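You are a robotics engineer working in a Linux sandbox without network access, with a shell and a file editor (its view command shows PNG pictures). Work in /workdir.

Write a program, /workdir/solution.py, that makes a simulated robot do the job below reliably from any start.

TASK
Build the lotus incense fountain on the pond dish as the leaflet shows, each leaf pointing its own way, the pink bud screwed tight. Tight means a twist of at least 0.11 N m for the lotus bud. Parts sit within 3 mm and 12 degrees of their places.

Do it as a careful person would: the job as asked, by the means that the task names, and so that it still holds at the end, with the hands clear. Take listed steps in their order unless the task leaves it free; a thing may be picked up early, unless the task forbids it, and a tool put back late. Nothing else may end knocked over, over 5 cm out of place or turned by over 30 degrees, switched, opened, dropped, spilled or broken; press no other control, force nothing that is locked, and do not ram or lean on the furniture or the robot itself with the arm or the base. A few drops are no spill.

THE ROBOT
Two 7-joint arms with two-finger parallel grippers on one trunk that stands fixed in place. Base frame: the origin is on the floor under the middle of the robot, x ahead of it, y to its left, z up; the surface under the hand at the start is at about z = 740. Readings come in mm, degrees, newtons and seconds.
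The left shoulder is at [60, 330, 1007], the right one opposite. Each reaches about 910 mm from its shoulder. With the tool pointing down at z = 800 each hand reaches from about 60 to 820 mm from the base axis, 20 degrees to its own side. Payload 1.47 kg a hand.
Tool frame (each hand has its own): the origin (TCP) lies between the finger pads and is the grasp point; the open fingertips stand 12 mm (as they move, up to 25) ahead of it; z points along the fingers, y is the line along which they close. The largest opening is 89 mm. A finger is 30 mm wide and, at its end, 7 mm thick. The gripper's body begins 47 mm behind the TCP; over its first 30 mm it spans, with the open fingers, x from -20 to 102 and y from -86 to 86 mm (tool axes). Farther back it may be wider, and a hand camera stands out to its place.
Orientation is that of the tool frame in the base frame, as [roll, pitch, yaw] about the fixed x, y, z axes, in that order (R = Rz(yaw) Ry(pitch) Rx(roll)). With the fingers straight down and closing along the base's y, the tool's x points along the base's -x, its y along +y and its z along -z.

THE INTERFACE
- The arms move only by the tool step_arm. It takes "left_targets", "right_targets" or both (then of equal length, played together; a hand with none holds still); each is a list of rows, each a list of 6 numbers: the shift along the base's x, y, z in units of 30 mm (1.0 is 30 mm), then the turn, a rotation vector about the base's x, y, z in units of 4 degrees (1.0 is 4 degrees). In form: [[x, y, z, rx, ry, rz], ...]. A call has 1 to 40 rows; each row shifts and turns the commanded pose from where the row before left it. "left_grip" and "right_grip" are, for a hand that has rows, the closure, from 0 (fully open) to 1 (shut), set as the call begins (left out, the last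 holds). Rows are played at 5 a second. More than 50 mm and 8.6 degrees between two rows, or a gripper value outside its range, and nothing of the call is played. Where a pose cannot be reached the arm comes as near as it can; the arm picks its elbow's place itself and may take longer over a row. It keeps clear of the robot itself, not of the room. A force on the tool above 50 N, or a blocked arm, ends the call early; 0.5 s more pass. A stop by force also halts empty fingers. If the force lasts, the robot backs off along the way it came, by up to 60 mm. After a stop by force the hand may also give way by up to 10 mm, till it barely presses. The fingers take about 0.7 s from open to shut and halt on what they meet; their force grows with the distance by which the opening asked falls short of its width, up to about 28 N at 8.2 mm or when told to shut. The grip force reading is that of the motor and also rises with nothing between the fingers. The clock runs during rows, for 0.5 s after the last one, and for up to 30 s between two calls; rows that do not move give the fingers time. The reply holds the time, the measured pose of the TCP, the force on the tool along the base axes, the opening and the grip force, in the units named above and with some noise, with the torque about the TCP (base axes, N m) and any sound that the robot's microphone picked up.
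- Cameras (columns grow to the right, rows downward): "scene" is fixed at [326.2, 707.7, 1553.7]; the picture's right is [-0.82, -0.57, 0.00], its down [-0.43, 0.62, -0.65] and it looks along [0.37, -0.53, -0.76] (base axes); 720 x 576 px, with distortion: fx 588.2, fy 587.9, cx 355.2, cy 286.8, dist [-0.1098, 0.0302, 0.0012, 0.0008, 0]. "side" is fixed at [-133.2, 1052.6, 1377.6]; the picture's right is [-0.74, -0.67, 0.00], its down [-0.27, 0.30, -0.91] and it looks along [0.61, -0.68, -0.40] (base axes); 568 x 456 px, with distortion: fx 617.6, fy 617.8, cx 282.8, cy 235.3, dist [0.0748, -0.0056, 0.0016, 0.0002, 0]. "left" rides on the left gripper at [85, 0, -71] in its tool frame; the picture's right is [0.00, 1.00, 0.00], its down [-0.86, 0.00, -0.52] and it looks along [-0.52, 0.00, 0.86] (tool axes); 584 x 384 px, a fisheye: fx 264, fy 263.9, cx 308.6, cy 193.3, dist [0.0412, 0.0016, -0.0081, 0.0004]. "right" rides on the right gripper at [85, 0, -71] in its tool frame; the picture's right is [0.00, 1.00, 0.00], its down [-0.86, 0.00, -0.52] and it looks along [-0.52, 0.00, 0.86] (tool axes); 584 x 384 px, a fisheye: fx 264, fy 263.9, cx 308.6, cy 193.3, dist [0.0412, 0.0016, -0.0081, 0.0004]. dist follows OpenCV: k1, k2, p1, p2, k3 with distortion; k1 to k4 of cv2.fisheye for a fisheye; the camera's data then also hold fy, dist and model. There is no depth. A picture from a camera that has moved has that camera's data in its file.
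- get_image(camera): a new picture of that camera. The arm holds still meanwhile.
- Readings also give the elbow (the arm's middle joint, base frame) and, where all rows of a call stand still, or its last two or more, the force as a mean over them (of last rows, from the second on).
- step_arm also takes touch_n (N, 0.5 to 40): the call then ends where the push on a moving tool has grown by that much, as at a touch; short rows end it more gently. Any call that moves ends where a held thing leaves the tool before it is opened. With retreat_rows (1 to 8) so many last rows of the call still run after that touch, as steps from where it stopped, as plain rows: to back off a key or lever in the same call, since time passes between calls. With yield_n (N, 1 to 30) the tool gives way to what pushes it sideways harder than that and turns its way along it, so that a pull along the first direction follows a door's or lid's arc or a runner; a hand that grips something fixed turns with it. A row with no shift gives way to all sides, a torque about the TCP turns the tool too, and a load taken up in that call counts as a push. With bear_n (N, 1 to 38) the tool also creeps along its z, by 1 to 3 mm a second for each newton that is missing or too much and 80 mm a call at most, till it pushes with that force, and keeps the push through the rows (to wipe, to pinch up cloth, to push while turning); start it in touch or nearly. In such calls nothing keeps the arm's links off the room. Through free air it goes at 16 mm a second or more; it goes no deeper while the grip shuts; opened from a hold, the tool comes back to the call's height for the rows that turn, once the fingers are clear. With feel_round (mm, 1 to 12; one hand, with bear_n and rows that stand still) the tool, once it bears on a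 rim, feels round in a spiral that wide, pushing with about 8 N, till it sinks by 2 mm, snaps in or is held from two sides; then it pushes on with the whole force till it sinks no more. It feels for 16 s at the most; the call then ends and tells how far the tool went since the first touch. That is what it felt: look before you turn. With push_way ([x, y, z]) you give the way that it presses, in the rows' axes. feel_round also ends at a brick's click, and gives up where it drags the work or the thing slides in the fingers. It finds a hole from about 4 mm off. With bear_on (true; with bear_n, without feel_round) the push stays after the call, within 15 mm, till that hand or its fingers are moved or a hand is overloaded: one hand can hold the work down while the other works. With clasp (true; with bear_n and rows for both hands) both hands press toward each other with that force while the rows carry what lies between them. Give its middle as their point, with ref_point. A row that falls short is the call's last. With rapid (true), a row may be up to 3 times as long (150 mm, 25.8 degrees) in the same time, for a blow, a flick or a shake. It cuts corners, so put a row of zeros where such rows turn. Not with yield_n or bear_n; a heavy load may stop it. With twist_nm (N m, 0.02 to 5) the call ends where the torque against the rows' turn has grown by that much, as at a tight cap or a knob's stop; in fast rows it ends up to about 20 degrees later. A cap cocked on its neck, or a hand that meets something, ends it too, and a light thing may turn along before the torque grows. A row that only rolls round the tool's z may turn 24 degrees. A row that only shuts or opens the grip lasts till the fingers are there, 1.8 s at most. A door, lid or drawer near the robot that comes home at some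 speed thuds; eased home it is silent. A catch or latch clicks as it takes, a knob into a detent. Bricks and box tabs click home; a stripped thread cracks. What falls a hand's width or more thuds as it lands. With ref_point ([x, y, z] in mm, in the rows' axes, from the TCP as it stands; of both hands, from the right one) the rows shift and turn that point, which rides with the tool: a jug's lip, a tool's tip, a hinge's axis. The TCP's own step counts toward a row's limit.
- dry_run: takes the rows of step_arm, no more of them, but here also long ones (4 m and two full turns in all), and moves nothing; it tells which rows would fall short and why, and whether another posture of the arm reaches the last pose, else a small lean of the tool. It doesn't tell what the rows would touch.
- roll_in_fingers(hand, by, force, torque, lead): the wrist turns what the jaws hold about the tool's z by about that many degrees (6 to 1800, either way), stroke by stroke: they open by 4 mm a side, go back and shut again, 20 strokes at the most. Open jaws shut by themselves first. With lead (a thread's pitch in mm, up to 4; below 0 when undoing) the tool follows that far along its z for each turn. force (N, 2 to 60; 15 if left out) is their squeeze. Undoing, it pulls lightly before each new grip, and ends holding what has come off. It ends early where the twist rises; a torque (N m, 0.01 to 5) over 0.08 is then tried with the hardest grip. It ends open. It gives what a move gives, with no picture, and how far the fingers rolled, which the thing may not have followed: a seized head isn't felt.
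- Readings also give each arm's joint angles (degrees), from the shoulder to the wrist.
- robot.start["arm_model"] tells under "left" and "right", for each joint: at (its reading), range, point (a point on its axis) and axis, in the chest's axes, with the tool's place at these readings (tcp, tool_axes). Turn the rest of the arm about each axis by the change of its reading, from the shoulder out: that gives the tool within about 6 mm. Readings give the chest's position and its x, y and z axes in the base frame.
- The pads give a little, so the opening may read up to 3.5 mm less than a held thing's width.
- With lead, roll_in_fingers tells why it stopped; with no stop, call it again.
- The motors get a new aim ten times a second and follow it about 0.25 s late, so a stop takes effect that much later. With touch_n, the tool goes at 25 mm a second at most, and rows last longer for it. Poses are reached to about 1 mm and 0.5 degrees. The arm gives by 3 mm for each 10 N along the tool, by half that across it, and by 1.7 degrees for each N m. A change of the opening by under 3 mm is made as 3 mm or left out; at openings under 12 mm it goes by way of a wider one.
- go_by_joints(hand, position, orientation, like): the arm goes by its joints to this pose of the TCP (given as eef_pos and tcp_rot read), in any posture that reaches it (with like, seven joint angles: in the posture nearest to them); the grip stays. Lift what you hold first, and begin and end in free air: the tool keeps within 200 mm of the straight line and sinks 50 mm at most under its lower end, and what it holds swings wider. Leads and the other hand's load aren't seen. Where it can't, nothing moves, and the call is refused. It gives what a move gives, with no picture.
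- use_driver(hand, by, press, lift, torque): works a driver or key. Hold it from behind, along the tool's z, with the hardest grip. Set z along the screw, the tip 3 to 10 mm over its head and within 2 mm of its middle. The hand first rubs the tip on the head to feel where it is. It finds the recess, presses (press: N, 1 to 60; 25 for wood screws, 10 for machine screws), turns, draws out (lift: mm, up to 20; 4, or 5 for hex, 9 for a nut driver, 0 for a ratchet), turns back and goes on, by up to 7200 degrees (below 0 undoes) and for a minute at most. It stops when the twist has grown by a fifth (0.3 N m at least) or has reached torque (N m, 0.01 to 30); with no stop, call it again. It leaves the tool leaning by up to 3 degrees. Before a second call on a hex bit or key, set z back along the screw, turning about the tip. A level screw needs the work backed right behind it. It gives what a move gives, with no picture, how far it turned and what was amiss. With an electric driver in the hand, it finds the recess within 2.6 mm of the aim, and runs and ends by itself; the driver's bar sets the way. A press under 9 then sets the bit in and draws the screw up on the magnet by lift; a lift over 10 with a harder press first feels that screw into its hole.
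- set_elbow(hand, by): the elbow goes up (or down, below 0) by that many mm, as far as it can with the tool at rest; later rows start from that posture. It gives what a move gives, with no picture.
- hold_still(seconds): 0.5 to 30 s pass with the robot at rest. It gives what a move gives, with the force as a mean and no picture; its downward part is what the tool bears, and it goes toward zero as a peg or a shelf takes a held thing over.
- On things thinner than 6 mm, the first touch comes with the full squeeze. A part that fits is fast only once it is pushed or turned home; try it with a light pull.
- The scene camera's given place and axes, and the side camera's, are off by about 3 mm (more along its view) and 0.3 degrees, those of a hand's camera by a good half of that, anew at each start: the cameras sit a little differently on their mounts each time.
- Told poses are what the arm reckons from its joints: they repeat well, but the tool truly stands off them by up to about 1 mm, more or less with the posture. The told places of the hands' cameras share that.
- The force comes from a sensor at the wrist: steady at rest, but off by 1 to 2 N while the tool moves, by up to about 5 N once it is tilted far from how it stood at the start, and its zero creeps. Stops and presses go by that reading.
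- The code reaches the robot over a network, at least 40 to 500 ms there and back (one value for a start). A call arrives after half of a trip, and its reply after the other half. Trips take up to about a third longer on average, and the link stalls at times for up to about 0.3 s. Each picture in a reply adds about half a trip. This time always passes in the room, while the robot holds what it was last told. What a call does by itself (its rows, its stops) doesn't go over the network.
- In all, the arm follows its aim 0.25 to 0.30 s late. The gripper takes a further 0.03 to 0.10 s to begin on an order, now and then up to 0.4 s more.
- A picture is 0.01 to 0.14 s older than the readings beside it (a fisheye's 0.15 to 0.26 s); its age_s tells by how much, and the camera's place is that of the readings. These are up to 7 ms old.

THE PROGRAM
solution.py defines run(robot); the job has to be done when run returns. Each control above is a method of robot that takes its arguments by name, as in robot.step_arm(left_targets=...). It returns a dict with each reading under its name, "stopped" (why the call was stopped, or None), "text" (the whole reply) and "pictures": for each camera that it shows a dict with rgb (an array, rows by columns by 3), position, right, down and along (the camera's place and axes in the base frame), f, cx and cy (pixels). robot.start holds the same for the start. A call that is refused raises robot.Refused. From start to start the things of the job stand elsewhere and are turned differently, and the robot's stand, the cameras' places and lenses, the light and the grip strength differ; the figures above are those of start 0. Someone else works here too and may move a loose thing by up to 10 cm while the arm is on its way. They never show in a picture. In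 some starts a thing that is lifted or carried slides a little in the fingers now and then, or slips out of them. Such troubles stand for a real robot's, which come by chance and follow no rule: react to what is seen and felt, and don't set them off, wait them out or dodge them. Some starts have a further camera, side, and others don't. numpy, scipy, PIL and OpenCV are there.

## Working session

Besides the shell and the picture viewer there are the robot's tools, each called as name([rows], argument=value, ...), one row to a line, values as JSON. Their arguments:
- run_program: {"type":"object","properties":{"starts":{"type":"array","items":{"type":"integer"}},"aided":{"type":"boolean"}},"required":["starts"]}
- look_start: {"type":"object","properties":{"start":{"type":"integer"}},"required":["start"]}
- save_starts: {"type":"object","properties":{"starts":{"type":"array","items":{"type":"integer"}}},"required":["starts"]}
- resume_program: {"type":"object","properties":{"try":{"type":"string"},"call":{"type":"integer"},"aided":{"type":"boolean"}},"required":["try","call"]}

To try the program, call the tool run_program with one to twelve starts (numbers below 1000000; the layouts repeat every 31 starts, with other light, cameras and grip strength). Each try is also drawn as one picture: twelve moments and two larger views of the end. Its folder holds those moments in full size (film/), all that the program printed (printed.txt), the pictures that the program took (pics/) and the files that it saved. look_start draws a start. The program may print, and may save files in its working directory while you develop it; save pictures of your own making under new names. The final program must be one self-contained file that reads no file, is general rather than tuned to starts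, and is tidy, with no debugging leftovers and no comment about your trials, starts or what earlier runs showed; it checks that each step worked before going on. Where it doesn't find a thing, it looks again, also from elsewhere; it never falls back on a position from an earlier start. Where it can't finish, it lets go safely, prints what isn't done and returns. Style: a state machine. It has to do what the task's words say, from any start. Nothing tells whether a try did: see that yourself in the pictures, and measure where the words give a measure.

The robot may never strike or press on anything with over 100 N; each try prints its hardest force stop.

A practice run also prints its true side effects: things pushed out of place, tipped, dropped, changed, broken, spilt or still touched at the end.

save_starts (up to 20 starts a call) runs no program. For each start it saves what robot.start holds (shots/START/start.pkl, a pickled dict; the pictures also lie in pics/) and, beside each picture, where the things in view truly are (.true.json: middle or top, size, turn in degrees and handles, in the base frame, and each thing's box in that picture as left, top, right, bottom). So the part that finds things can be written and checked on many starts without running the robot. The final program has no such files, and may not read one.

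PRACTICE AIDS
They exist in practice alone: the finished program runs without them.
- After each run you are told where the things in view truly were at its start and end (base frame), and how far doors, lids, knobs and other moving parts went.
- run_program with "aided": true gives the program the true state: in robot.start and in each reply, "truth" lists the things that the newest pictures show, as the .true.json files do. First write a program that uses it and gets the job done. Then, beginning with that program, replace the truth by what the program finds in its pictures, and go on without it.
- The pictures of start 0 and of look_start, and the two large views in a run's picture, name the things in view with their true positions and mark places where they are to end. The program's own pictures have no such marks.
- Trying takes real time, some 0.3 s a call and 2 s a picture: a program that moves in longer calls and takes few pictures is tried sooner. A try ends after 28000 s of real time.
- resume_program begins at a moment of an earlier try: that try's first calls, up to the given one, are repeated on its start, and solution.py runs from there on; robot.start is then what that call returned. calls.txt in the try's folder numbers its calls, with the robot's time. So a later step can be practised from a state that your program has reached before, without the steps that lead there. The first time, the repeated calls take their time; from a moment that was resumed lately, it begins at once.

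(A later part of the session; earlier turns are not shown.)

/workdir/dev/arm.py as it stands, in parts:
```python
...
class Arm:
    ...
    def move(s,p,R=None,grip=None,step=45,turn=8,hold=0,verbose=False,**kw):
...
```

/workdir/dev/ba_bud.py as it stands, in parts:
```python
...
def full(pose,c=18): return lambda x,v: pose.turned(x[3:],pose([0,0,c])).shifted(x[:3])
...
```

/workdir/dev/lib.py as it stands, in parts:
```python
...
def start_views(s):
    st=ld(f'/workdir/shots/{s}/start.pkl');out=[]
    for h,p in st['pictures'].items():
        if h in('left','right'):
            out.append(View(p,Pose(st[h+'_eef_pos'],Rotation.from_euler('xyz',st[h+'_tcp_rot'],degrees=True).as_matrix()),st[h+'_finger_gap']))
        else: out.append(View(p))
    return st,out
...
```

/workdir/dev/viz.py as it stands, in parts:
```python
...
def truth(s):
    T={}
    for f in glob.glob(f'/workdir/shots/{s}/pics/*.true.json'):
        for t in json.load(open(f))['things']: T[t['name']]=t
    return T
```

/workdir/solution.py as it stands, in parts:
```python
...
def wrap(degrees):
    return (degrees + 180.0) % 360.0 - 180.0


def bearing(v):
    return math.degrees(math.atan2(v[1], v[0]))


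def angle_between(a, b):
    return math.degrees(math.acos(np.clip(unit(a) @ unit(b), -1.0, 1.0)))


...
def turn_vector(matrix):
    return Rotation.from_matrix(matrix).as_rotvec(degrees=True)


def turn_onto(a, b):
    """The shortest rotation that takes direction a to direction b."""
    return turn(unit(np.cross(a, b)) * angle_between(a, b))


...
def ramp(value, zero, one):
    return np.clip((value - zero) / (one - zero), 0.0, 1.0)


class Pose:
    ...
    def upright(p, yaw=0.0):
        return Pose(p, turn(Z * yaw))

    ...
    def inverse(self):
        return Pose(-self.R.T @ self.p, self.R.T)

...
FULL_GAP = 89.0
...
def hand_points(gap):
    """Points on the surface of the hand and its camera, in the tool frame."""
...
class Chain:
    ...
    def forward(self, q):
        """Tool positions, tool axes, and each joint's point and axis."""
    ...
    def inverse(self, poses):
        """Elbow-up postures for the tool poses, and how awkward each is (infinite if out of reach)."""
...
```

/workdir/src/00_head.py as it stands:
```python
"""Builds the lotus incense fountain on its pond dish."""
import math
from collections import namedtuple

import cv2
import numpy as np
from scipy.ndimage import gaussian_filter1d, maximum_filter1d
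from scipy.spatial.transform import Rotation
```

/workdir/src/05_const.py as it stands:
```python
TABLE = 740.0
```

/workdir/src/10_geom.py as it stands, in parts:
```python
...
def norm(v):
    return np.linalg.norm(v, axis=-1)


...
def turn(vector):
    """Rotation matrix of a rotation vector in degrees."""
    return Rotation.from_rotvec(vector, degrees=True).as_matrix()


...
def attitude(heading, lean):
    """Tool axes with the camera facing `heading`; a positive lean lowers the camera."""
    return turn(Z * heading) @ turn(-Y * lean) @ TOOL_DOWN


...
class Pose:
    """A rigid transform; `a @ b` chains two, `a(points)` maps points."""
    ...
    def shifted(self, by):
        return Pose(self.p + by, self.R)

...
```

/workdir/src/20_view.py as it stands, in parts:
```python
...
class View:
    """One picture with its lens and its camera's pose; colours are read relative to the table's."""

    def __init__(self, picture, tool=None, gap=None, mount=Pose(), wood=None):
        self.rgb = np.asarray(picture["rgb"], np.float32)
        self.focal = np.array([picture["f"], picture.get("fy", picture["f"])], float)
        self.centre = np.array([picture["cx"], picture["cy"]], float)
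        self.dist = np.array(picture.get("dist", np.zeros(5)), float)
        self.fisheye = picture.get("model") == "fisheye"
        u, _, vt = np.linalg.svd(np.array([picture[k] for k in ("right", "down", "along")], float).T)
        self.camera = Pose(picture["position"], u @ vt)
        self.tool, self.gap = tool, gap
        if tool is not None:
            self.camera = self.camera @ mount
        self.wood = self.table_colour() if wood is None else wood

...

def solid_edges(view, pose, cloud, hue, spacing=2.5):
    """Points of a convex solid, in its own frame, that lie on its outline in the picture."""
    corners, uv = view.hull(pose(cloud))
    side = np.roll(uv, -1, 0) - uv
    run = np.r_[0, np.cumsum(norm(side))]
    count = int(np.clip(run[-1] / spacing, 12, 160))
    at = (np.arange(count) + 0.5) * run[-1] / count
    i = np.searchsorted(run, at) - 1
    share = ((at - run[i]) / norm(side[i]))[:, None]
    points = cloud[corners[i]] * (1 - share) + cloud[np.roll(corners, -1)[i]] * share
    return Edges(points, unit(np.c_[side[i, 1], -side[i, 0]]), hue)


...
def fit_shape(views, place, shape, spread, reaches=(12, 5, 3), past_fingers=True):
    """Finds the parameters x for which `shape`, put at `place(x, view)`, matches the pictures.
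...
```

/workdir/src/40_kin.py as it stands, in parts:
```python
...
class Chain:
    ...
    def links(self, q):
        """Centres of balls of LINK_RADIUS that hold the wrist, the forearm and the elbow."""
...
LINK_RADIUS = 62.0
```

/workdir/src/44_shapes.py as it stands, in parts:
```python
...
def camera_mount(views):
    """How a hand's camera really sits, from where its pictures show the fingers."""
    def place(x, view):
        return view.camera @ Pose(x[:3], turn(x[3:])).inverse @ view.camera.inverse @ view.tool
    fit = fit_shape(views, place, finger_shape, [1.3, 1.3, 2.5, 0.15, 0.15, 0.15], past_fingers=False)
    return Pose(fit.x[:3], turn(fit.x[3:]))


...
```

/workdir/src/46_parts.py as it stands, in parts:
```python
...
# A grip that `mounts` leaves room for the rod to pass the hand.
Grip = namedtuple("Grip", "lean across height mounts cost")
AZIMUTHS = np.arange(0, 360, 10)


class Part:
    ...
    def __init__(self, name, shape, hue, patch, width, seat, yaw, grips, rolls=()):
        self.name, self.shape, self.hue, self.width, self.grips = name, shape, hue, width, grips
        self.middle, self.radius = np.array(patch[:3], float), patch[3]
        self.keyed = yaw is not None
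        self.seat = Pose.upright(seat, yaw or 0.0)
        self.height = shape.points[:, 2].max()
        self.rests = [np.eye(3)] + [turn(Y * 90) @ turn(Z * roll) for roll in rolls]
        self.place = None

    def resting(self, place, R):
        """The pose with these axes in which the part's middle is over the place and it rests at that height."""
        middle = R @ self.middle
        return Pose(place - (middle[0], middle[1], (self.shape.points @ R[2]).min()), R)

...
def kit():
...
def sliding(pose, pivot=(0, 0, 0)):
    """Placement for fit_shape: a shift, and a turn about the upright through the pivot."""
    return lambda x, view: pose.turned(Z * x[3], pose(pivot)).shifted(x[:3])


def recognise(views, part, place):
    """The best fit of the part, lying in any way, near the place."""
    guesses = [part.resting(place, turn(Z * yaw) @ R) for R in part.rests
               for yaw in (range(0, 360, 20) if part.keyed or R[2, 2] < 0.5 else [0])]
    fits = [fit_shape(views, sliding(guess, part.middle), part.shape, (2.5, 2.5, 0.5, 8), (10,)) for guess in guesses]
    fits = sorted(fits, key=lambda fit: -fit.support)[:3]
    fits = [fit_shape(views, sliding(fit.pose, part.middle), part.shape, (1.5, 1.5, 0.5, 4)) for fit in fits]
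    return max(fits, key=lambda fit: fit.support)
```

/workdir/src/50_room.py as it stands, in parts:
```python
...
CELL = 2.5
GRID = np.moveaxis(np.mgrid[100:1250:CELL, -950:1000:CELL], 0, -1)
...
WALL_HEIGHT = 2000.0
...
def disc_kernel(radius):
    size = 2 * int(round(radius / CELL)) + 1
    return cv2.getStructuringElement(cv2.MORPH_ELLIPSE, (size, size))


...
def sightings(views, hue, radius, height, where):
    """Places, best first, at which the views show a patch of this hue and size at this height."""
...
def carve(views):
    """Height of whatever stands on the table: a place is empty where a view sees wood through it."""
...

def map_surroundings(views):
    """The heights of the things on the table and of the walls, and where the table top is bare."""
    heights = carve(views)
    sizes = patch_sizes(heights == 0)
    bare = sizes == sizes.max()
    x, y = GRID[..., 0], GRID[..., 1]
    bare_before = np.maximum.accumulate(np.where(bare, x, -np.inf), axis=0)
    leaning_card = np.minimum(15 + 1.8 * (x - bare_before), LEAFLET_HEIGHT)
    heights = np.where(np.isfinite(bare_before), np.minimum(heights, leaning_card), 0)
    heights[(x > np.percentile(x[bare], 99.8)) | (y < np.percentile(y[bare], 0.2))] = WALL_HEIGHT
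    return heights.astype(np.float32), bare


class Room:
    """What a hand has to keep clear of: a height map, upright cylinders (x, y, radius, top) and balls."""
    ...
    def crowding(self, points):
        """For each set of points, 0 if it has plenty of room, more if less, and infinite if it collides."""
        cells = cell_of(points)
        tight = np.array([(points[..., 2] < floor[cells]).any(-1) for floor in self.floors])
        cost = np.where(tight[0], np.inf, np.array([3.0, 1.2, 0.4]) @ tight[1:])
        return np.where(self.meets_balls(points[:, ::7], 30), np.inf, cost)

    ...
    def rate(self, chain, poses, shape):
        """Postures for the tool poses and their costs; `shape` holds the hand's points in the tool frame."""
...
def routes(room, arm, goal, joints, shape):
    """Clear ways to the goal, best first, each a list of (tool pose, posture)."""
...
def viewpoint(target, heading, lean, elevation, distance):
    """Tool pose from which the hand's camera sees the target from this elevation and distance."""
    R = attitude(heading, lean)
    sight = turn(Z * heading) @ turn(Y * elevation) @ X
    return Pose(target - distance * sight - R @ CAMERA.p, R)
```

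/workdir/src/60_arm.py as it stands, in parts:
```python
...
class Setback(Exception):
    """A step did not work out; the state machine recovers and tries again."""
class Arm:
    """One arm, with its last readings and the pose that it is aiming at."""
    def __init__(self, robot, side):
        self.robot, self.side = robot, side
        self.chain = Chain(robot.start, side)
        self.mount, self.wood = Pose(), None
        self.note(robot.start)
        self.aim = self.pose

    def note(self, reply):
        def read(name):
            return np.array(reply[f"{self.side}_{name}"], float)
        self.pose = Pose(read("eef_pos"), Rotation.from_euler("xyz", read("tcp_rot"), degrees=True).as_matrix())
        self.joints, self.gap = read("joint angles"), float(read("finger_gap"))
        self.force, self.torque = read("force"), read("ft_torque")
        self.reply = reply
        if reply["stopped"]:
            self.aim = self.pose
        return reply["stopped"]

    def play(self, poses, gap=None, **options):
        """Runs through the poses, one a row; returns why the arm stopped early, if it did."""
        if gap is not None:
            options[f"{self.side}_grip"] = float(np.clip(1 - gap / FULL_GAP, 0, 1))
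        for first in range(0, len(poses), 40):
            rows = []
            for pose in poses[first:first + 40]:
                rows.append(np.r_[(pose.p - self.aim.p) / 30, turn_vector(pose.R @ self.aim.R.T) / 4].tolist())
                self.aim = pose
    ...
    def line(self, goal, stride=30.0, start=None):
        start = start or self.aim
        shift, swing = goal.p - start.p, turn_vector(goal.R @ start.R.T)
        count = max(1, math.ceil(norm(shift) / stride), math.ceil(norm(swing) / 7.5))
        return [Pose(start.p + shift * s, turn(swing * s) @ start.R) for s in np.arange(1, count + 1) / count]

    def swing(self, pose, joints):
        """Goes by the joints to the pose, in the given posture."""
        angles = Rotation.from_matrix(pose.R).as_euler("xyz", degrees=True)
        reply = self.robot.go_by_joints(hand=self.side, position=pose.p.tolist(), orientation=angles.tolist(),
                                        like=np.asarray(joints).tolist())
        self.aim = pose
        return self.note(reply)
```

```bash
cd /workdir && python - <<'EOF'
s=open('src/46_parts.py').read()
a=s.index('def recognise')
s=s[:a]+'''def recognise(views, part, place):
    """The best fit of the part, lying in any way, near the place."""
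    fits = []
    for first in (0, 10):
        guesses = [part.resting(place, turn(Z * yaw) @ R) for R in part.rests
                   for yaw in (range(first, 360, 20) if part.keyed or R[2, 2] < 0.5 else [0])]
        rough = [fit_shape(views, sliding(g, part.middle), part.shape, (2.5, 2.5, 0.5, 8), (10,)) for g in guesses]
        fits += [fit_shape(views, sliding(fit.pose, part.middle), part.shape, (1.5, 1.5, 0.5, 4))
                 for fit in sorted(rough, key=support_of)[-3:]]
        best = max(fits, key=support_of)
        place = np.r_[best.pose(part.middle)[:2], place[2]]
    return best


'''
open('src/46_parts.py','w').write(s)
s=open('src/20_view.py').read()
s=s.replace('''def solid_edges(''','''def support_of(fit):
    return fit.support


def solid_edges(''')
s=s.replace('''    def __init__(self, picture, tool=None, gap=None, mount=Pose(), wood=None):''','''    def __init__(self, picture, wood=None):''')
s=s.replace('''        self.tool, self.gap = tool, gap
        if tool is not None:
            self.camera = self.camera @ mount
''','''        self.tool = self.gap = None
''')
open('src/20_view.py','w').write(s)
s=open('src/60_arm.py').read()
s=s.replace('''        self.mount, self.wood = Pose(), None
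        self.note(robot.start)
        self.aim = self.pose
''','''        self.note(robot.start)
        self.aim = self.pose
        first = View(robot.start["pictures"][side])
        self.wood, self.tool_from_camera, self.mount = first.wood, first.camera.inverse @ self.pose, Pose()
        sign = 1 if side == "left" else -1
        self.home = Pose((330, 330 * sign, TABLE + 300), attitude(-45 * sign, 0))

    def view(self, picture):
        view = View(picture, self.wood)
        view.tool, view.gap = view.camera @ self.tool_from_camera, self.gap
        view.camera = view.camera @ self.mount
        return view

    def look(self):
        time.sleep(SETTLING_TIME)
        return self.view(self.robot.get_image(camera=self.side)["pictures"][self.side])

    def balls(self):
        """Balls (x, y, z, radius) that hold the arm and its hand."""
        centres = np.vstack([self.chain.links(self.joints[None])[0], self.pose([(0, 0, -25), (0, 0, -110), (60, 0, -85)])])
        return np.c_[centres, np.full(len(centres), LINK_RADIUS)]
''')
s=s.replace('''    def swing(self''','''    def move(self, goal, stride=30.0, **options):
        return self.play(self.line(goal, stride), **options)

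    def settle(self, goal):
        """Goes to a pose nearby and makes up for what the joints fall short by."""
        self.move(goal)
        for _ in range(3):
            error = goal.p - self.pose.p
            if norm(error) > 5:
                raise Setback("the arm does not reach its aim")
            if norm(error) > 0.25:
                self.play([self.aim.shifted(error)])

    def set_gap(self, gap):
        self.play([self.aim] * 2, gap)

    def swing(self''')
open('src/60_arm.py','w').write(s)
s=open('src/00_head.py').read().replace('import math\n','import math\nimport time\n').replace('namedtuple\n','namedtuple\nfrom enum import Enum\n')
open('src/00_head.py','w').write(s)
open('src/05_const.py','w').write('TABLE = 740.0\nSETTLING_TIME = 0.5\n\n\n')
s=open('dev/lib.py').read()
s=s.replace("out.append(View(p,Pose(st[h+'_eef_pos'],Rotation.from_euler('xyz',st[h+'_tcp_rot'],degrees=True).as_matrix()),st[h+'_finger_gap']))","v=View(p);v.tool=Pose(st[h+'_eef_pos'],Rotation.from_euler('xyz',st[h+'_tcp_rot'],degrees=True).as_matrix());v.gap=st[h+'_finger_gap'];out.append(v)")
open('dev/lib.py','w').write(s)
EOF
cat runs/007_start4/calls.txt | head -12 | cut -c1-300; grep -n "get_image" -B1 -A3 dev/e1.py dev/e2.py | head -30
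```

```text
1 6.7 s go_by_joints
2 7.8 s step_arm
3 8.0 s get_image
4 14.6 s go_by_joints
5 15.7 s step_arm
6 15.8 s get_image
7 22.6 s go_by_joints
8 23.7 s step_arm
9 23.9 s get_image
10 25.8 s go_by_joints
11 26.9 s go_by_joints
12 28.0 s step_arm
```

View /workdir/start0/pics/000_side.png

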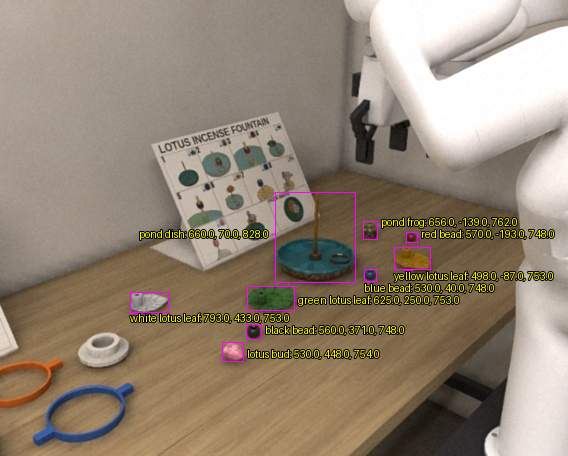

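```bash
cd /workdir && cat > src/70_bench.py <<'EOF'
# ---------------------------------------------------------------- the workplace

Plan = namedtuple("Plan", "cost arm grip azimuth stopover")
HOVER = 70.0


class Bench:
    """What is known of the table, and the ways to move about over it and look at things."""

    def __init__(self, robot):
        self.robot = robot
        self.arms = [Arm(robot, "left"), Arm(robot, "right")]
        self.loose, self.mounted = kit(), []
        self.dish = None
        self.heights = self.tabletop = None
        self.carved = np.full(GRID.shape[:2], WALL_HEIGHT, np.float32)
        self.chance, self.unrest = np.random.default_rng(0), 0.0

    def vary(self, costs):
        """After a setback the costs are shaken, so that the next attempt goes another way."""
        return costs + self.unrest * self.chance.random(np.shape(costs))

    def chart(self, views):
        """Updates the height map and the rough places of the dish and the loose parts."""
        self.carved = np.minimum(self.carved, carve(views))
        self.heights, bare = map_surroundings(self.carved)
        in_reach = np.minimum(*[norm(GRID - arm.chain.shoulder[:2]) for arm in self.arms]) < 920
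        self.tabletop = in_reach & (cv2.morphologyEx(np.uint8(bare), cv2.MORPH_CLOSE, disc_kernel(70)) > 0)
        if self.dish is None:
            for place, _ in sightings(views, teal, 88, 18, in_reach)[:1]:
                self.dish = Pose(np.r_[place[:2], TABLE])
        if self.dish is not None:
            self.tabletop |= norm(GRID - self.dish.p[:2]) < DISH_RADIUS + 45
        for part in self.loose:
            part.place = self.sight(views, part)

    def sight(self, views, part, where=True):
        where = self.tabletop & where
        for place in part.missing_from:
            where &= norm(GRID - place[:2]) > 25
        for place, _ in sightings(views, part.hue, part.radius, part.middle[2], where)[:1]:
            return np.r_[place[:2], TABLE]
        return None

    def room(self, arm, without=None, at_rod=False):
        heights, cylinders = self.heights.copy(), []
        for part in self.loose:
            if part.place is not None:
                heights[norm(GRID - part.place[:2]) < 1.25 * part.radius + 22] = 0
                if part is not without:
                    cylinders.append((*part.place[:2], 1.2 * part.radius + 5, part.place[2] + part.height))
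        if self.dish is not None:
            x, y, z = self.dish.p
            heights[(norm(GRID - (x, y)) < DISH_RADIUS + 30)] = 0
            cylinders += [(x, y, DISH_RADIUS, z + DISH_RIM - 3)] + [(x, y, 12, z + ROD_TOP)] * (not at_rod)
            for part in self.mounted:
                pose = self.dish @ part.seat
                if isinstance(part.shape, Leaf):
                    cylinders.append((*pose(part.middle + 5 * X)[:2], part.radius + 6, pose.p[2] + 9))
                elif part.keyed or not at_rod:
                    cylinders.append((*pose.p[:2], part.width / 2, pose.p[2] + part.height))
        columns = [(*a.chain.shoulder - Z * drop, 65) for a in self.arms for drop in (0, 100, 200)]
        return Room(heights, cylinders, np.vstack([columns] + [a.balls() for a in self.arms if a is not arm]))

    def travel(self, arm, goal, load=None, hold=None):
        """Moves the hand through free air, with the part that it holds."""
        joints, _ = arm.chain.inverse([goal])
        shape = hand_points(arm.gap)
        if load is not None:
            shape = np.vstack([shape, hold(load.shape.points[::5])])
        for way in routes(self.room(arm, load), arm, goal, joints[0], shape)[:3]:
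            try:
                for pose, posture in way:
                    if arm.swing(pose, posture):
                        raise Setback("the arm was stopped on its way")
                return
            except self.robot.Refused:
                if pose is not way[0][0]:
                    break
        raise Setback("the arm finds no clear way")

    def park(self, arm):
        if norm(arm.pose.p - arm.home.p) > 10 or norm(turn_vector(arm.pose.R.T @ arm.home.R)) > 5:
            self.travel(arm, arm.home)

    def overview(self):
        for arm in sorted(self.arms, key=lambda a: -a.pose.p[2]):
            self.park(arm)
        fixed = [name for name in self.robot.start["pictures"] if name not in ("left", "right")]
        return ([arm.look() for arm in self.arms]
                + [View(self.robot.get_image(camera=name)["pictures"][name]) for name in fixed])

    def nearest_arm(self, point):
        return min(self.arms, key=lambda arm: norm(arm.chain.shoulder - point))

    def observe(self, arm, target, distance, elevation, unlike=(), heading=None):
        """A picture of the target from about that far and high, and not from where the `unlike` ones were taken."""
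        options = [(h, lean, e, d) for h in range(0, 360, 15) for e in (elevation, elevation - 15, elevation + 15)
                   for lean in (55 - e, 75 - e) for d in (distance, distance + 45)]
        poses = [viewpoint(target, *option) for option in options]
        _, costs = self.room(arm).rate(arm.chain, poses, hand_points(arm.gap))
        for i, (h, _, e, d) in enumerate(options):
            costs[i] += abs(e - elevation) / 30 + (d - distance) / 60
            costs[i] += 0 if heading is None else abs(wrap(h - heading)) / 40
            for view in unlike:
                costs[i] += 4 * ramp(abs(wrap(2 * (h - bearing(target - view.camera.p)))), 150, 0)
        best = np.argmin(self.vary(costs))
        if not np.isfinite(costs[best]):
            raise Setback("no camera gets near enough")
        self.travel(arm, poses[best])
        return arm.look()

    def grip_costs(self, arm, room, part, pose, rise):
        """The cost of each grip from each azimuth, at the part's pose and this much above it."""
        low = [pose @ part.tool(grip, azimuth) for grip in part.grips for azimuth in AZIMUTHS]
        shape = hand_points(part.width + 18)
        q_low, cost_low = room.rate(arm.chain, low, shape)
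        q_high, cost_high = room.rate(arm.chain, [tool.shifted(Z * rise) for tool in low], shape)
        fine = np.abs(q_low - q_high).max(1) < 70
        fine &= [abs(tool.R[2, 1]) < 0.12 and tool(shape)[:, 2].min() > TABLE + 1.8 for tool in low]
        return np.where(fine, cost_low + 0.5 * cost_high, np.inf).reshape(len(part.grips), -1)

    def mounting_costs(self, arm, part):
        on_rod = not part.seat.p[:2].any()
        rise = ROD_TOP + 25 - part.seat.p[2] if on_rod else HOVER
        costs = self.grip_costs(arm, self.room(arm, part, on_rod), part, self.dish @ part.seat, rise)
        costs[[not grip.mounts for grip in part.grips]] = np.inf
        return costs

    def plan(self, part, pose):
        """How to take the part so that it can be mounted, or else set down where that is possible."""
        def cheapest(taking, leaving, stopover=None):
            leaving = leaving if part.keyed else leaving.min(-1, keepdims=True)
            costs = self.vary(taking + leaving + np.array([[grip.cost] for grip in part.grips]))
            a, g, k = np.unravel_index(costs.argmin(), costs.shape)
            return Plan(costs.min(), self.arms[a], part.grips[g], AZIMUTHS[k], stopover)

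        rooms = [self.room(arm, part) for arm in self.arms]
        here = np.array([self.grip_costs(arm, room, part, pose, HOVER) for arm, room in zip(self.arms, rooms)])
        seat = np.array([self.mounting_costs(arm, part) for arm in self.arms])
        best = cheapest(here, seat)
        for spot in self.free_spots(rooms[0]) if best.cost > 12 else []:
            there = np.array([self.grip_costs(arm, room, part, Pose(spot), HOVER) for arm, room in zip(self.arms, rooms)])
            for k, yaw in enumerate(AZIMUTHS):
                stopover, turned = Pose.upright(spot, yaw), np.roll(there, -k, axis=-1)
                first = cheapest(here, turned, stopover)
                cost = (6 + first.cost + min(cheapest(turned, seat).cost, 100)
                        + rooms[0].crowding(stopover(part.shape.points + Z)[None])[0])
                if cost < best.cost:
                    best = first._replace(cost=cost)
        if not np.isfinite(best.cost):
            raise Setback(f"no hand can take the {part.name} where it lies")
        return best

    def free_spots(self, room):
        """The roomiest places on the table that both arms reach well."""
        space = cv2.distanceTransform(np.uint8(room.floors[0] == TABLE), cv2.DIST_L2, 5) * CELL
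        reach = np.maximum(*[norm(GRID - arm.chain.shoulder[:2]) for arm in self.arms])
        merit = np.minimum(space, 130) - 0.3 * np.abs(reach - 520)
        merit[(space < 40) | (cv2.erode(np.uint8(self.tabletop), disc_kernel(90)) == 0)] = -np.inf
        spots = []
        while len(spots) < 4 and np.isfinite(merit.max()):
            spot = GRID[np.unravel_index(merit.argmax(), merit.shape)]
            spots.append(np.r_[spot, TABLE])
            merit[norm(GRID - spot) < 110] = -np.inf
        return spots


EOF
python - <<'EOF'
s=open('/workdir/src/50_room.py').read()
s=s.replace('''def map_surroundings(views):''','def map_surroundings(heights):').replace('''    heights = carve(views)
''','')
open('/workdir/src/50_room.py','w').write(s)
s=open('/workdir/src/46_parts.py').read()
s=s.replace("        self.place = None\n","        self.place, self.missing_from = None, []\n")
open('/workdir/src/46_parts.py','w').write(s)
s=open('/workdir/src/60_arm.py').read()
a=s.index('    def balls');b=s.index('    def note')
s=s[:a]+'''    def balls(self, joints):
        """Balls (x, y, z, radius) that hold the arm and its hand in this posture."""
        p, R, _, _ = self.chain.forward(joints[None])
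        hand = Pose(p[0], R[0])([(0, 0, -25), (0, 0, -110), (60, 0, -85)])
        centres = np.vstack([self.chain.links(joints[None])[0], hand])
        return np.c_[centres, np.full(len(centres), LINK_RADIUS)]

'''+s[b:]
s=s.replace('''attitude(-45 * sign, 0))
''','''attitude(-45 * sign, 0))
        self.home_joints = self.chain.inverse([self.home])[0][0]
''')
open('/workdir/src/60_arm.py','w').write(s)
s=open('/workdir/src/70_bench.py').read()
s=s.replace('''    def room(self, arm, without=None, at_rod=False):
''','''    def room(self, arm, without=None, at_rod=False, others_parked=True):
        """What this arm has to keep clear of, leaving out one part and, for work on it, the rod."""
''').replace('''        return Room(heights, cylinders, np.vstack([columns] + [a.balls() for a in self.arms if a is not arm]))''','''        others = [a.balls(a.home_joints if others_parked else a.joints) for a in self.arms if a is not arm]
        return Room(heights, cylinders, np.vstack([columns] + others))''').replace("routes(self.room(arm, load),","routes(self.room(arm, load, others_parked=False),")
open('/workdir/src/70_bench.py','w').write(s)
EOF
cat > src/80_task.py <<'EOF'
# ---------------------------------------------------------------- the job

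State = Enum("State", "SURVEY MEASURE_DISH SEARCH INSPECT GRASP SET_ASIDE CARRY MOUNT SCREW VERIFY RECOVER DONE")


class Assembly:
    """The state machine: each state is a method of the same name that returns the next state."""

    def __init__(self, robot):
        self.robot, self.bench = robot, Bench(robot)
        self.arm = self.bench.arms[0]
        self.pose = self.plan = self.hold = None
        self.views, self.rod_offset = [], {}
        self.setbacks = 0

    @property
    def part(self):
        return self.bench.loose[0]

    def run(self):
        state = State.SURVEY
        while state is not State.DONE:
            try:
                state = getattr(self, state.name.lower())()
            except (Setback, self.robot.Refused) as trouble:
                print(f"{state.name}: {trouble}")
                state = State.DONE if state is State.RECOVER else State.RECOVER
        for part in self.bench.loose:
            print(f"Not done: the {part.name} is not in its place.")

    def survey(self):
        bench, pictures = self.bench, self.robot.start["pictures"]
        first = [arm.view(pictures[arm.side]) for arm in bench.arms]
        bench.chart(first + [View(pictures[name]) for name in pictures if name not in ("left", "right")])
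        self.views = bench.overview()
        for arm, *views in zip(bench.arms, first, self.views):
            arm.mount = arm.mount @ camera_mount(views)
        bench.dish = None
        bench.chart(self.views)
        if bench.dish is None:
            raise Setback("the dish is not in sight")
        return State.MEASURE_DISH

    def measure_dish(self):
        bench = self.bench
        for _ in range(3):
            bench.dish = fit_shape(self.views, sliding(bench.dish), BOWL[0], (10, 10, 0.1, 0.1)).pose
        arm = self.arm = bench.nearest_arm(bench.dish.p)
        views = [bench.observe(arm, bench.dish(DISH_FLOOR * Z), 250, 55)]
        views.append(bench.observe(arm, bench.dish(DISH_FLOOR * Z), 250, 55, views))
        rim = fit_shape(views, sliding(bench.dish), BOWL[0], (6, 6, 0.5, 0.1)).pose
        fit = max((fit_shape(views, sliding(Pose.upright(rim.p, yaw)), dish_shape, (1, 1, 0.5, 5))
                   for yaw in range(0, 360, 12)), key=support_of)
        if fit.support < 0.55:
            raise Setback("the dish is not where it was sighted")
        bench.dish = fit.pose
        for self.arm in sorted(bench.arms, key=lambda a: a is not arm):
            views = []
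            for _ in range(3):
                views.append(bench.observe(self.arm, bench.dish(ROD_SHOULDER * Z), 135, 30, views))
            fit = fit_shape(views, sliding(bench.dish), rod_shape, (2, 2, 1.5, 0.01))
            if fit.support < 0.6:
                raise Setback("the rod's tip is not to be seen")
            self.rod_offset[self.arm] = fit.pose.p - bench.dish.p
            bench.park(self.arm)
        return State.SEARCH

    def search(self):
        self.bench.chart(self.bench.overview())
        if self.part.place is None:
            raise Setback(f"the {self.part.name} is not in sight")
        self.arm = self.bench.nearest_arm(self.part.place)
        return State.INSPECT

    def look_at_part(self):
        bench, part = self.bench, self.part
        for _ in range(3):
            self.views = [bench.observe(self.arm, part.place + part.middle[2] * Z, 140 + part.radius, 55)]
            place = bench.sight(self.views, part, norm(GRID - part.place[:2]) < 130)
            if place is None:
                break
            moved, part.place = norm(place - part.place), place
            if moved < 35:
                fit = recognise(self.views, part, place)
                if fit.support > 0.45:
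                    self.pose = fit.pose
                    part.place = np.r_[fit.pose(part.middle)[:2], place[2]]
                    return
        raise Setback(f"the {part.name} is not where it was sighted")

    def inspect(self):
        self.look_at_part()
        self.plan = self.bench.plan(self.part, self.pose)
        if self.plan.arm is not self.arm:
            self.bench.park(self.arm)
            self.arm = self.plan.arm
            self.views = []
        return State.GRASP

    def refit(self):
        view = self.arm.look()
        fit = fit_shape([view], sliding(self.pose, self.part.middle), self.part.shape, (1.5, 1.5, 0.5, 2))
        if fit.support < 0.35 or norm(fit.x[:3]) > 5:
            raise Setback(f"the {self.part.name} has moved")
        self.views.append(view)
        self.pose = fit_shape(self.views, sliding(self.pose, self.part.middle), self.part.shape, (1.5, 1.5, 0.7, 2), (5, 3)).pose

    def grasp(self):
        arm, part = self.arm, self.part
        tool = part.tool(self.plan.grip, self.plan.azimuth)
        arm.set_gap(part.width + 18)
        self.bench.travel(arm, (self.pose @ tool).shifted(HOVER * Z))
        self.refit()
        if arm.move(self.pose @ tool, 5, touch_n=6):
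            raise Setback("the hand met something on its way down")
        self.refit()
        arm.settle(self.pose @ tool)
        arm.set_gap(part.width - 12)
        if not part.width - 4.5 < arm.gap < part.width + 2:
            raise Setback(f"the fingers missed the {part.name}")
        self.hold = arm.pose.inverse @ self.pose
        self.hold = self.hold.turned(turn_vector(turn_onto(self.hold.axis, self.hold.axis * (1, 0, 1))), self.hold(12 * Z))
        self.hold.p[1] = 0
        self.seen_hold = self.fit_hold(self.hold).pose
        if arm.move(arm.aim.shifted(HOVER * Z), 12):
            raise Setback(f"the {part.name} slipped")
        return State.CARRY if self.plan.stopover is None else State.SET_ASIDE

    def fit_hold(self, hold):
        def place(x, view):
            return view.tool @ moved(x)

        def moved(x):
            return hold.turned(Y * x[3] + hold.axis * x[4], hold((self.plan.grip.height + 5) * Z)).shifted(x[:3])
        fit = fit_shape([self.arm.look()], place, self.part.shape, (1.5, 0.5, 1.5, 3, 2))
        return fit._replace(pose=moved(fit.x))

    def bring_over(self, target, rise, at_rod):
        """Carries the part to this height over the target; returns the target as the hand can reach it."""
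        arm, part = self.arm, self.part
        targets = [target @ Pose.upright((0, 0, 0), yaw) for yaw in ([0] if part.keyed else AZIMUTHS)]
        room, shape = self.bench.room(arm, part, at_rod), hand_points(part.width + 12)
        q_low, low = room.rate(arm.chain, [t @ self.hold.inverse for t in targets], shape)
        q_high, high = room.rate(arm.chain, [t.shifted(rise * Z) @ self.hold.inverse for t in targets], shape)
        costs = low + high + np.abs(q_high - arm.joints).max(1) / 300 + 20 * (np.abs(q_low - q_high).max(1) > 70)
        if not np.isfinite(costs.min()):
            raise Setback("the hand cannot get there with this grip")
        target = targets[costs.argmin()]
        self.bench.travel(arm, target.shifted(rise * Z) @ self.hold.inverse, part, self.hold)
        self.fit_hold(self.seen_hold)
        return target

    def set_aside(self):
        self.target = self.bring_over(self.plan.stopover, HOVER, False)
        self.lower(4, 5, 6)
        self.lower(-3, 1, 2.5)
        self.let_go(HOVER)
        self.part.place = np.r_[self.target(self.part.middle)[:2], TABLE]
        return State.INSPECT

    def carry(self):
        on_rod = not self.part.seat.p[:2].any()
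        self.rise = ROD_TOP + 25 - self.part.seat.p[2] if on_rod else HOVER
        seat = self.bench.dish.shifted(self.rod_offset[self.arm]) @ self.part.seat
        self.target = self.bring_over(seat, self.rise, on_rod)
        return State.MOUNT

    def clearance(self):
        """How far the held part is above its target."""
        return self.arm.pose(self.hold.p)[2] - self.target.p[2]

    def lower(self, clearance, stride, touch):
        return self.arm.move(self.arm.aim.shifted((clearance - self.clearance()) * Z), stride, touch_n=touch)

    def let_go(self, rise):
        self.arm.set_gap(self.part.width + 12)
        if self.arm.move(self.arm.aim.shifted(rise * Z), 15):
            raise Setback("the hand caught on something")
        self.arm.set_gap(FULL_GAP)

    def mount(self):
        arm, part = self.arm, self.part
        seated = self.target @ self.hold.inverse
        if not part.seat.p[:2].any():
            tip = ROD_TOP - part.seat.p[2]
            arm.settle(seated.shifted((tip + 4) * Z))
            if part.name == "bud":
                self.lower(-2, 1, 2.5)
                return State.SCREW
            if self.lower(tip - 24, 1.2, 3):
                raise Setback("caught on the rod")
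            if self.lower(4, 5, 6):
                raise Setback("caught on the rod")
        else:
            arm.settle(seated.shifted(12 * Z))
        self.lower(-3, 1, 2.5)
        self.let_go(self.rise)
        return State.VERIFY

    def screw(self):
        return State.DONE

    def verify(self):
        bench, part = self.bench, self.part
        bench.mounted.append(bench.loose.pop(0))
        view = bench.observe(self.arm, self.target(part.height / 2 * Z), 170, 30)
        fit_shape([view], sliding(self.target), part.shape, (1, 1, 3, 6))
        fit_shape([view], sliding(bench.dish), dish_shape, (2, 2, 0.3, 2))
        return State.SEARCH if bench.loose else State.DONE

    def recover(self):
        self.setbacks += 1
        if self.setbacks > 2 or self.arm.gap < self.part.width + 3:
            return State.DONE
        self.arm.move(self.arm.aim.shifted(50 * Z))
        self.arm.set_gap(FULL_GAP)
        return State.SEARCH


def run(robot):
    Assembly(robot).run()
EOF
cat > dev/trace.py <<'EOF'


# ================= development trace (not part of the final program)
import pickle as _pk, traceback as _tb
np.set_printoptions(suppress=True,precision=2,linewidth=200)
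_L=open('log.txt','w',buffering=1);_V=[];_N=[0]
def log(*a): print(*a,file=_L)
def _ps(p): return f'{np.round(p.p,2)} yaw {p.yaw:.1f} tilt {angle_between(p.axis,Z):.1f}'
class _Robot:
    def __init__(s,r): s._r=r;s.start=r.start;s.Refused=r.Refused;s.asm=None
    def __getattr__(s,n):
        f=getattr(s._r,n)
        def g(**k):
            try: r=f(**k)
            except s.Refused as e: log('   REFUSED',n,e);raise
            _N[0]+=1
            side=k.get('hand') or ('left' if 'left_targets' in k else 'right' if 'right_targets' in k else s.asm.arm.side if n=='hold_still' else None)
            if side and side+'_eef_pos' in r:
                o={a:(len(b) if a.endswith('targets') else round(b,2) if isinstance(b,float) else b) for a,b in k.items() if a not in('position','orientation','like','hand')}
                log(f'   #{_N[0]} t{r["time"]:.0f}',n[:4],side[0],*[f'{a.split("_")[-1] if side in a else a}={b}' for a,b in o.items()],'p',r[side+'_eef_pos'],'F',r.get(side+'_mean force',r[side+'_force']),'T',r[side+'_ft_torque'],'gap',r[side+'_finger_gap'],('STOP '+str(r['stopped'])) if r['stopped'] else '',*[f'{a}={b}' for a,b in r.items() if a not in _KEYS and 'mean force' not in a])
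            elif n=='get_image' and 'truth' in r and s.asm and s.asm.bench.loose:
                w=s.asm.part.name.split()
                for t in r['truth']:
                    if all(x in t['name'] for x in w): log(f'   #{_N[0]} truth',k['camera'],t.get('centre'),t.get('yaw'),t.get('tilt'),t.get('foot_top_z'))
            return r
        return g
_KEYS={'time','stopped','text','pictures','truth','chest position','chest axes'}|{h+'_'+k for h in('left','right') for k in('eef_pos','tcp_rot','force','ft_torque','finger_gap','grip_force','joint angles','elbow')}
_vi=View.__init__
def _init(s,*a,**k):
    _vi(s,*a,**k);s.n=len(_V);_V.append(s)
View.__init__=_init
_fs=fit_shape;_depth=[0]
def fit_shape(views,place,shape,spread,*a,**k):
    f=_fs(views,place,shape,spread,*a,**k)
    import sys;who=sys._getframe(1).f_code.co_name
    if not _depth[0] and who[0]!='<': log('  fit',who,[v.n for v in views],'x',f.x,'sup %.2f'%f.support,_ps(f.pose))
    return f
_rec=recognise
def recognise(views,part,*a,**k):
    _depth[0]+=1;f=_rec(views,part,*a,**k);_depth[0]-=1
    log('  recognise',[v.n for v in views],part.name,'sup %.2f'%f.support,_ps(f.pose));return f
_pl=Bench.plan
def _plan(s,part,*a,**k):
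    p=_pl(s,part,*a,**k);log('  plan %.2f'%p.cost,p.arm.side,tuple(p.grip),p.azimuth,p.stopover and _ps(p.stopover));return p
Bench.plan=_plan
def _plain(o):
    if isinstance(o,Pose): return('P',o.p,o.R)
    if isinstance(o,Arm): return('A',o.side)
    if isinstance(o,Part): return('T',o.name)
    if isinstance(o,Plan): return('L',[_plain(x) for x in o])
    if isinstance(o,Grip): return('G',tuple(o))
    if isinstance(o,View): return('W',{k:_plain(np.uint8(v) if k=='rgb' else v) for k,v in o.__dict__.items()})
    if isinstance(o,list): return('l',[_plain(x) for x in o])
    if isinstance(o,dict): return('d',[(_plain(a),_plain(b)) for a,b in o.items()])
    return('v',o)
def _fancy(t,A):
    k=t[0]
    if k=='P':return Pose(t[1],t[2])
    if k=='A':return [a for a in A.bench.arms if a.side==t[1]][0]
    if k=='T':return A._parts[t[1]]
    if k=='L':return Plan(*[_fancy(x,A) for x in t[1]])
    if k=='G':return Grip(*t[1])
    if k=='W':
        v=View.__new__(View);v.__dict__={a:_fancy(b,A) for a,b in t[1].items()};v.rgb=np.float32(v.rgb);return v
    if k=='l':return[_fancy(x,A) for x in t[1]]
    if k=='d':return{_fancy(a,A):_fancy(b,A) for a,b in t[1]}
    return t[1]
_SN={}
def _snap(A,name):
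    import zlib
    d=dict(state=name,asm={k:_plain(v) for k,v in A.__dict__.items() if k not in('robot','bench','_parts','views')},
      bench={k:_plain(v) for k,v in A.bench.__dict__.items() if k not in('robot','arms')},
      arms=[{k:_plain(v) for k,v in a.__dict__.items() if k not in('robot','chain','reply')} for a in A.bench.arms],
      parts={p.name:{k:_plain(getattr(p,k)) for k in('place','missing_from')} for p in A.bench.loose+A.bench.mounted})
    _SN[_N[0]]=zlib.compress(_pk.dumps(d),1)
def _restore(robot,folder,call):
    import zlib
    D=_pk.load(open(folder+'/snaps.pkl','rb'));d=_pk.loads(zlib.decompress(D[call]));robot.start=D['start'];A=Assembly(robot);A._parts={p.name:p for p in A.bench.loose}
    for o,e in[(A,d['asm']),(A.bench,d['bench'])]+list(zip(A.bench.arms,d['arms']))+[(A._parts[k],v) for k,v in d['parts'].items()]:
        for k,v in e.items(): setattr(o,k,_fancy(v,A))
    _N[0]=call;return A,State[d['state']]
def _wrap(st):
    f=getattr(Assembly,st.name.lower())
    def g(s):
        log(f'== {st.name} {s.part.name if s.bench.loose else ""} (after call {_N[0]}, cpu {time.process_time():.0f})');_snap(s,st.name)
        try: return f(s)
        except Setback as e: log('  SETBACK',e);raise
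    setattr(Assembly,st.name.lower(),g)
for _s in State:
    if hasattr(Assembly,_s.name.lower()): _wrap(_s)
RESUME=None;EXPERIMENT=None
def run(robot):
    robot=_Robot(robot)
    try:
        if RESUME:
            A,st=_restore(robot,*RESUME);robot.asm=A
            EXPERIMENT(A) if EXPERIMENT else A.run(st)
        else:
            A=robot.asm=Assembly(robot);A.run()
    except Exception: log(_tb.format_exc());print(_tb.format_exc()[-600:])
    finally:
        _SN['start']=robot.start;_pk.dump(_SN,open('snaps.pkl','wb'))
        _pk.dump([_plain(v) for v in _V],open('views.pkl','wb'))
EOF
sed -i 's/    def run(self):\n        state = State.SURVEY//' src/80_task.py; python - <<'EOF'
s=open('/workdir/src/80_task.py').read()
s=s.replace('''    def run(self):
        state = State.SURVEY
''','''    def run(self, state=State.SURVEY):
''')
open('/workdir/src/80_task.py','w').write(s)
EOF
cat > mk.sh <<'EOF'
#!/bin/bash
cd /workdir; cat src/*.py dev/trace.py "$@" > solution.py; python -m py_compile solution.py
EOF
chmod +x mk.sh; ./mk.sh; df -h /workdir | tail -1; du -sh runs; cat > dev/t_plan.py <<'EOF'
from lib import *
import time
NM={'frog':'pond frog','green leaf':'green lotus leaf','yellow leaf':'yellow lotus leaf','white leaf':'white lotus leaf','bud':'lotus bud'}
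DISH=json.load(open('/workdir/dev/dish.json'))
class R: pass
for s in map(int,sys.argv[1:]):
    r=R();r.start,V=start_views(s);b=Bench(r);t0=time.time();b.chart(V);T=truth(s)
    for _ in range(3): b.dish=fit_shape(V,sliding(b.dish),BOWL[0],(10,10,.1,.1)).pose
    out=[];errs=[]
    for p in b.loose:
        t=T.get(NM.get(p.name,p.name))
        errs.append(-1 if p.place is None or t is None else int(norm(p.place[:2]-t['centre'][:2])))
    for p in list(b.loose):
        t=T.get(NM.get(p.name,p.name))
        if t is not None:
            c=np.r_[t['centre'][:2],740]
            pose=p.resting(c,turn(Z*(t['yaw']+180))@p.rests[1]) if p.name=='bud' else p.resting(c,turn(Z*(t['yaw']-90*(p.name=='frog'))))
            if 'leaf' in p.name: pose=pose@Pose((-p.radius/8,0,0))
            p.place=np.r_[pose(p.middle)[:2],740]
            try: pl=b.plan(p,pose);out.append('%s%.1f/%d%s'%(pl.arm.side[0],pl.cost,pl.grip.lean,'*' if pl.stopover else ''))
            except Setback as e: out.append('FAIL')
        else: out.append('?')
        b.mounted.append(b.loose.pop(0))
    print(s,b.dish.p[:2].round(),errs,' '.join(out),'%.0fs'%(time.time()-t0),flush=True)
EOF
export OMP_NUM_THREADS=1; python dev/t_plan.py $(seq 0 15) > tmp/o1.txt 2>&1 & python dev/t_plan.py $(seq 16 30) > tmp/o2.txt 2>&1; wait; cat tmp/o1.txt tmp/o2.txt
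```

```text
/dev/vda        252G  2.0G   80G   3% /
407M	runs
0 [657.  70.] [1, 2, 2, 1, 5, 0, 2, 3] r2.1/18 l0.8/38 l0.4/38 l0.4/38 r0.0/38 l0.7/38 l0.0/38 l2.9/65 9s
1 [608. -30.] [2, 4, 7, 5, 3, 3, 1, 5] l2.5/18 r2.1/38 l0.4/38 l0.5/38 l0.0/38 r2.2/38 l0.0/38 FAIL 9s
2 [659.  19.] [3, 1, 7, 2, 3, 3, 1, 2] l1.9/18 l0.5/38 l2.2/38 l0.4/38 r0.4/38 r1.1/38 l0.0/38 l1.9/65 8s
3 [ 611. -131.] [2, 1, 2, 0, 9, 2, 2, 2] r1.9/18 l0.6/38 l0.8/38 l0.4/38 r0.2/38 l0.4/38 l0.0/38 l0.9/38 8s
4 [609.  20.] [1, 1, 7, 1, 1, 0, 4, 1] r1.9/18 l0.4/38 l0.4/38 l0.4/38 l0.0/38 l1.4/0 r0.0/38 r2.4/38 8s
5 [708.  69.] [5, 2, 7, 3, 4, 0, 3, 2] r3.8/-38 r1.7/38 l0.4/38 l0.4/38 r1.7/38 r0.0/38 l0.9/18 l0.9/50 8s
6 [607.  19.] [4, 2, 10, 15, 8, 3, 4, 4] r2.2/18 l0.6/38 l0.4/38 l0.0/38 r0.0/38 r0.0/38 l0.4/38 FAIL 9s
7 [610.  17.] [4, 2, 2, 3, 1, 3, 2, 6] l1.7/18 l1.2/38 l0.8/38 l0.0/38 l0.0/38 l0.0/38 l0.4/38 FAIL 8s
8 [611.  70.] [5, 2, 5, 4, 5, 6, 7, 5] l1.9/18 l0.4/38 l0.8/38 l0.0/38 r0.0/38 r1.9/38 l0.0/38 l1.3/50 8s
9 [610.  67.] [3, 4, 3, 1, 9, 4, 7, 2] l2.1/18 l2.0/38 l0.4/38 l4.9/38 r0.0/38 r0.0/38 l0.5/18 l2.1/65 8s
10 [711.  69.] [1, 1, 2, 1, 7, 1, 7, 1] r3.3/-38 l0.8/38 l0.9/38 l0.0/38 r0.4/38 l0.0/38 l0.5/18 r1.3/50 8s
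11 [708.  16.] [3, 1, 7, 3, 6, 3, 5, 1] r1.9/18 r2.0/38 l0.4/38 l0.0/38 r0.0/38 r0.0/38 l6.0/38* l4.6/65 8s
12 [661. -31.] [1, 4, 6, 1, 5, 1, 3, 0] l1.9/18 l2.0/38 l0.4/38 l0.0/38 r0.0/38 r0.0/38 l0.0/38 l1.6/50 8s
13 [716. 130.] [2, 3, 3, 2, 2, 3, 1, 5] l2.3/18 l0.4/38 l0.5/38 l0.0/38 r3.5/38 l0.0/38 l0.4/38 FAIL 8s
14 [712. 120.] [2, 2, 8, 3, 3, 2, 1, 1] l1.7/18 l1.7/38 l0.8/38 l1.1/38 l0.0/38 r0.0/38 l0.4/38 l1.1/50 7s
15 [611. -29.] [1, 2, 6, 1, 4, 1, 2, 3] r4.7/-18 l0.8/38 l0.4/38 l0.0/38 l0.0/38 l0.4/38 l0.0/38 FAIL 8s
16 [659. -80.] [2, 2, 2, 0, 6, 1, 6, 2] r2.3/18 l2.3/38 l0.4/38 l0.0/38 r0.0/38 r0.0/38 r0.9/18 l0.7/50 9s
17 [660. -84.] [5, 3, 6, 3, 9, 2, 4, 4] r1.9/18 l0.6/38 l0.5/38 l0.0/38 r0.0/38 r1.3/38 l0.4/38 r0.7/50 9s
18 [608.  70.] [4, 4, 13, 3, 9, 2, 1, 1] r1.9/18 l0.4/38 l1.0/38 l0.0/38 r0.6/38 l0.2/38 l0.0/38 FAIL 8s
19 [661.  19.] [7, 0, 7, 0, 7, 3, 7, 4] r1.9/18 r2.1/38 r1.8/38 l0.0/38 r0.0/38 l0.0/38 l0.4/38 FAIL 9s
20 [610. -80.] [2, 1, 10, 1, 8, 0, 2, 3] l2.2/18 l0.4/38 l0.4/38 l0.0/38 r0.0/38 l1.6/38 l0.0/38 r1.8/65 8s
21 [658. -31.] [4, 6, 1, 3, 7, 3, 3, 6] l1.9/18 r3.7/38 l0.4/38 l0.0/38 r0.0/38 l0.0/38 r0.0/38 l5.8/65 8s
22 [661. -81.] [1, 4, 5, 0, 10, 1, 3, 2] r1.9/18 l0.5/38 l0.8/38 l0.0/38 r0.0/38 l0.0/38 l0.0/38 r1.2/50 8s
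23 [612. -32.] [6, 2, 4, 4, 5, 4, 2, 4] r2.5/18 r2.9/38 l0.4/38 l0.0/38 r0.1/38 r0.0/38 r0.0/38 l0.9/38 8s
24 [611. 117.] [1, 1, 8, 240, 3, 1, 309, 1] r2.3/18 l0.4/38 l0.4/38 l0.0/38 r0.0/38 l1.4/0 l0.5/38 l1.4/65 8s
25 [609.  73.] [2, 4, 4, 4, 6, 7, 1, 4] l1.9/18 l0.4/38 l0.4/38 l0.4/38 l0.0/38 l0.0/38 l0.0/38 l2.2/65 8s
26 [765.  23.] [0, 2, 6, 446, 6, 2, 6, 3] r7.4/38 r1.6/38 r0.4/38 l0.0/38 r0.0/38 r0.0/38 l0.4/38 l1.9/50 8s
27 [712.  72.] [3, 0, 8, 1, 3, 0, 4, 3] r2.5/18 l0.4/38 l0.8/38 l0.0/38 r6.0/38* l0.5/38 l0.5/18 l1.1/50 8s
28 [610. -81.] [1, 2, 7, 3, 3, 2, 3, 3] r2.3/18 l0.8/38 l0.4/38 l1.6/38 r0.0/38 r0.0/38 l0.0/38 l3.0/65 8s
29 [609. -29.] [3, 3, 7, 1, 3, 2, 7, 7] l4.1/18 l1.3/38 l0.4/38 l0.0/38 r0.0/38 r0.4/38 l0.0/38 l2.5/65 8s
30 [611.  68.] [2, 3, 5, 2, 5, 1, 7, 4] l2.3/18 l0.9/38 l0.4/38 l0.4/38 r0.0/38 l0.0/38 l0.0/38 FAIL 7s
```

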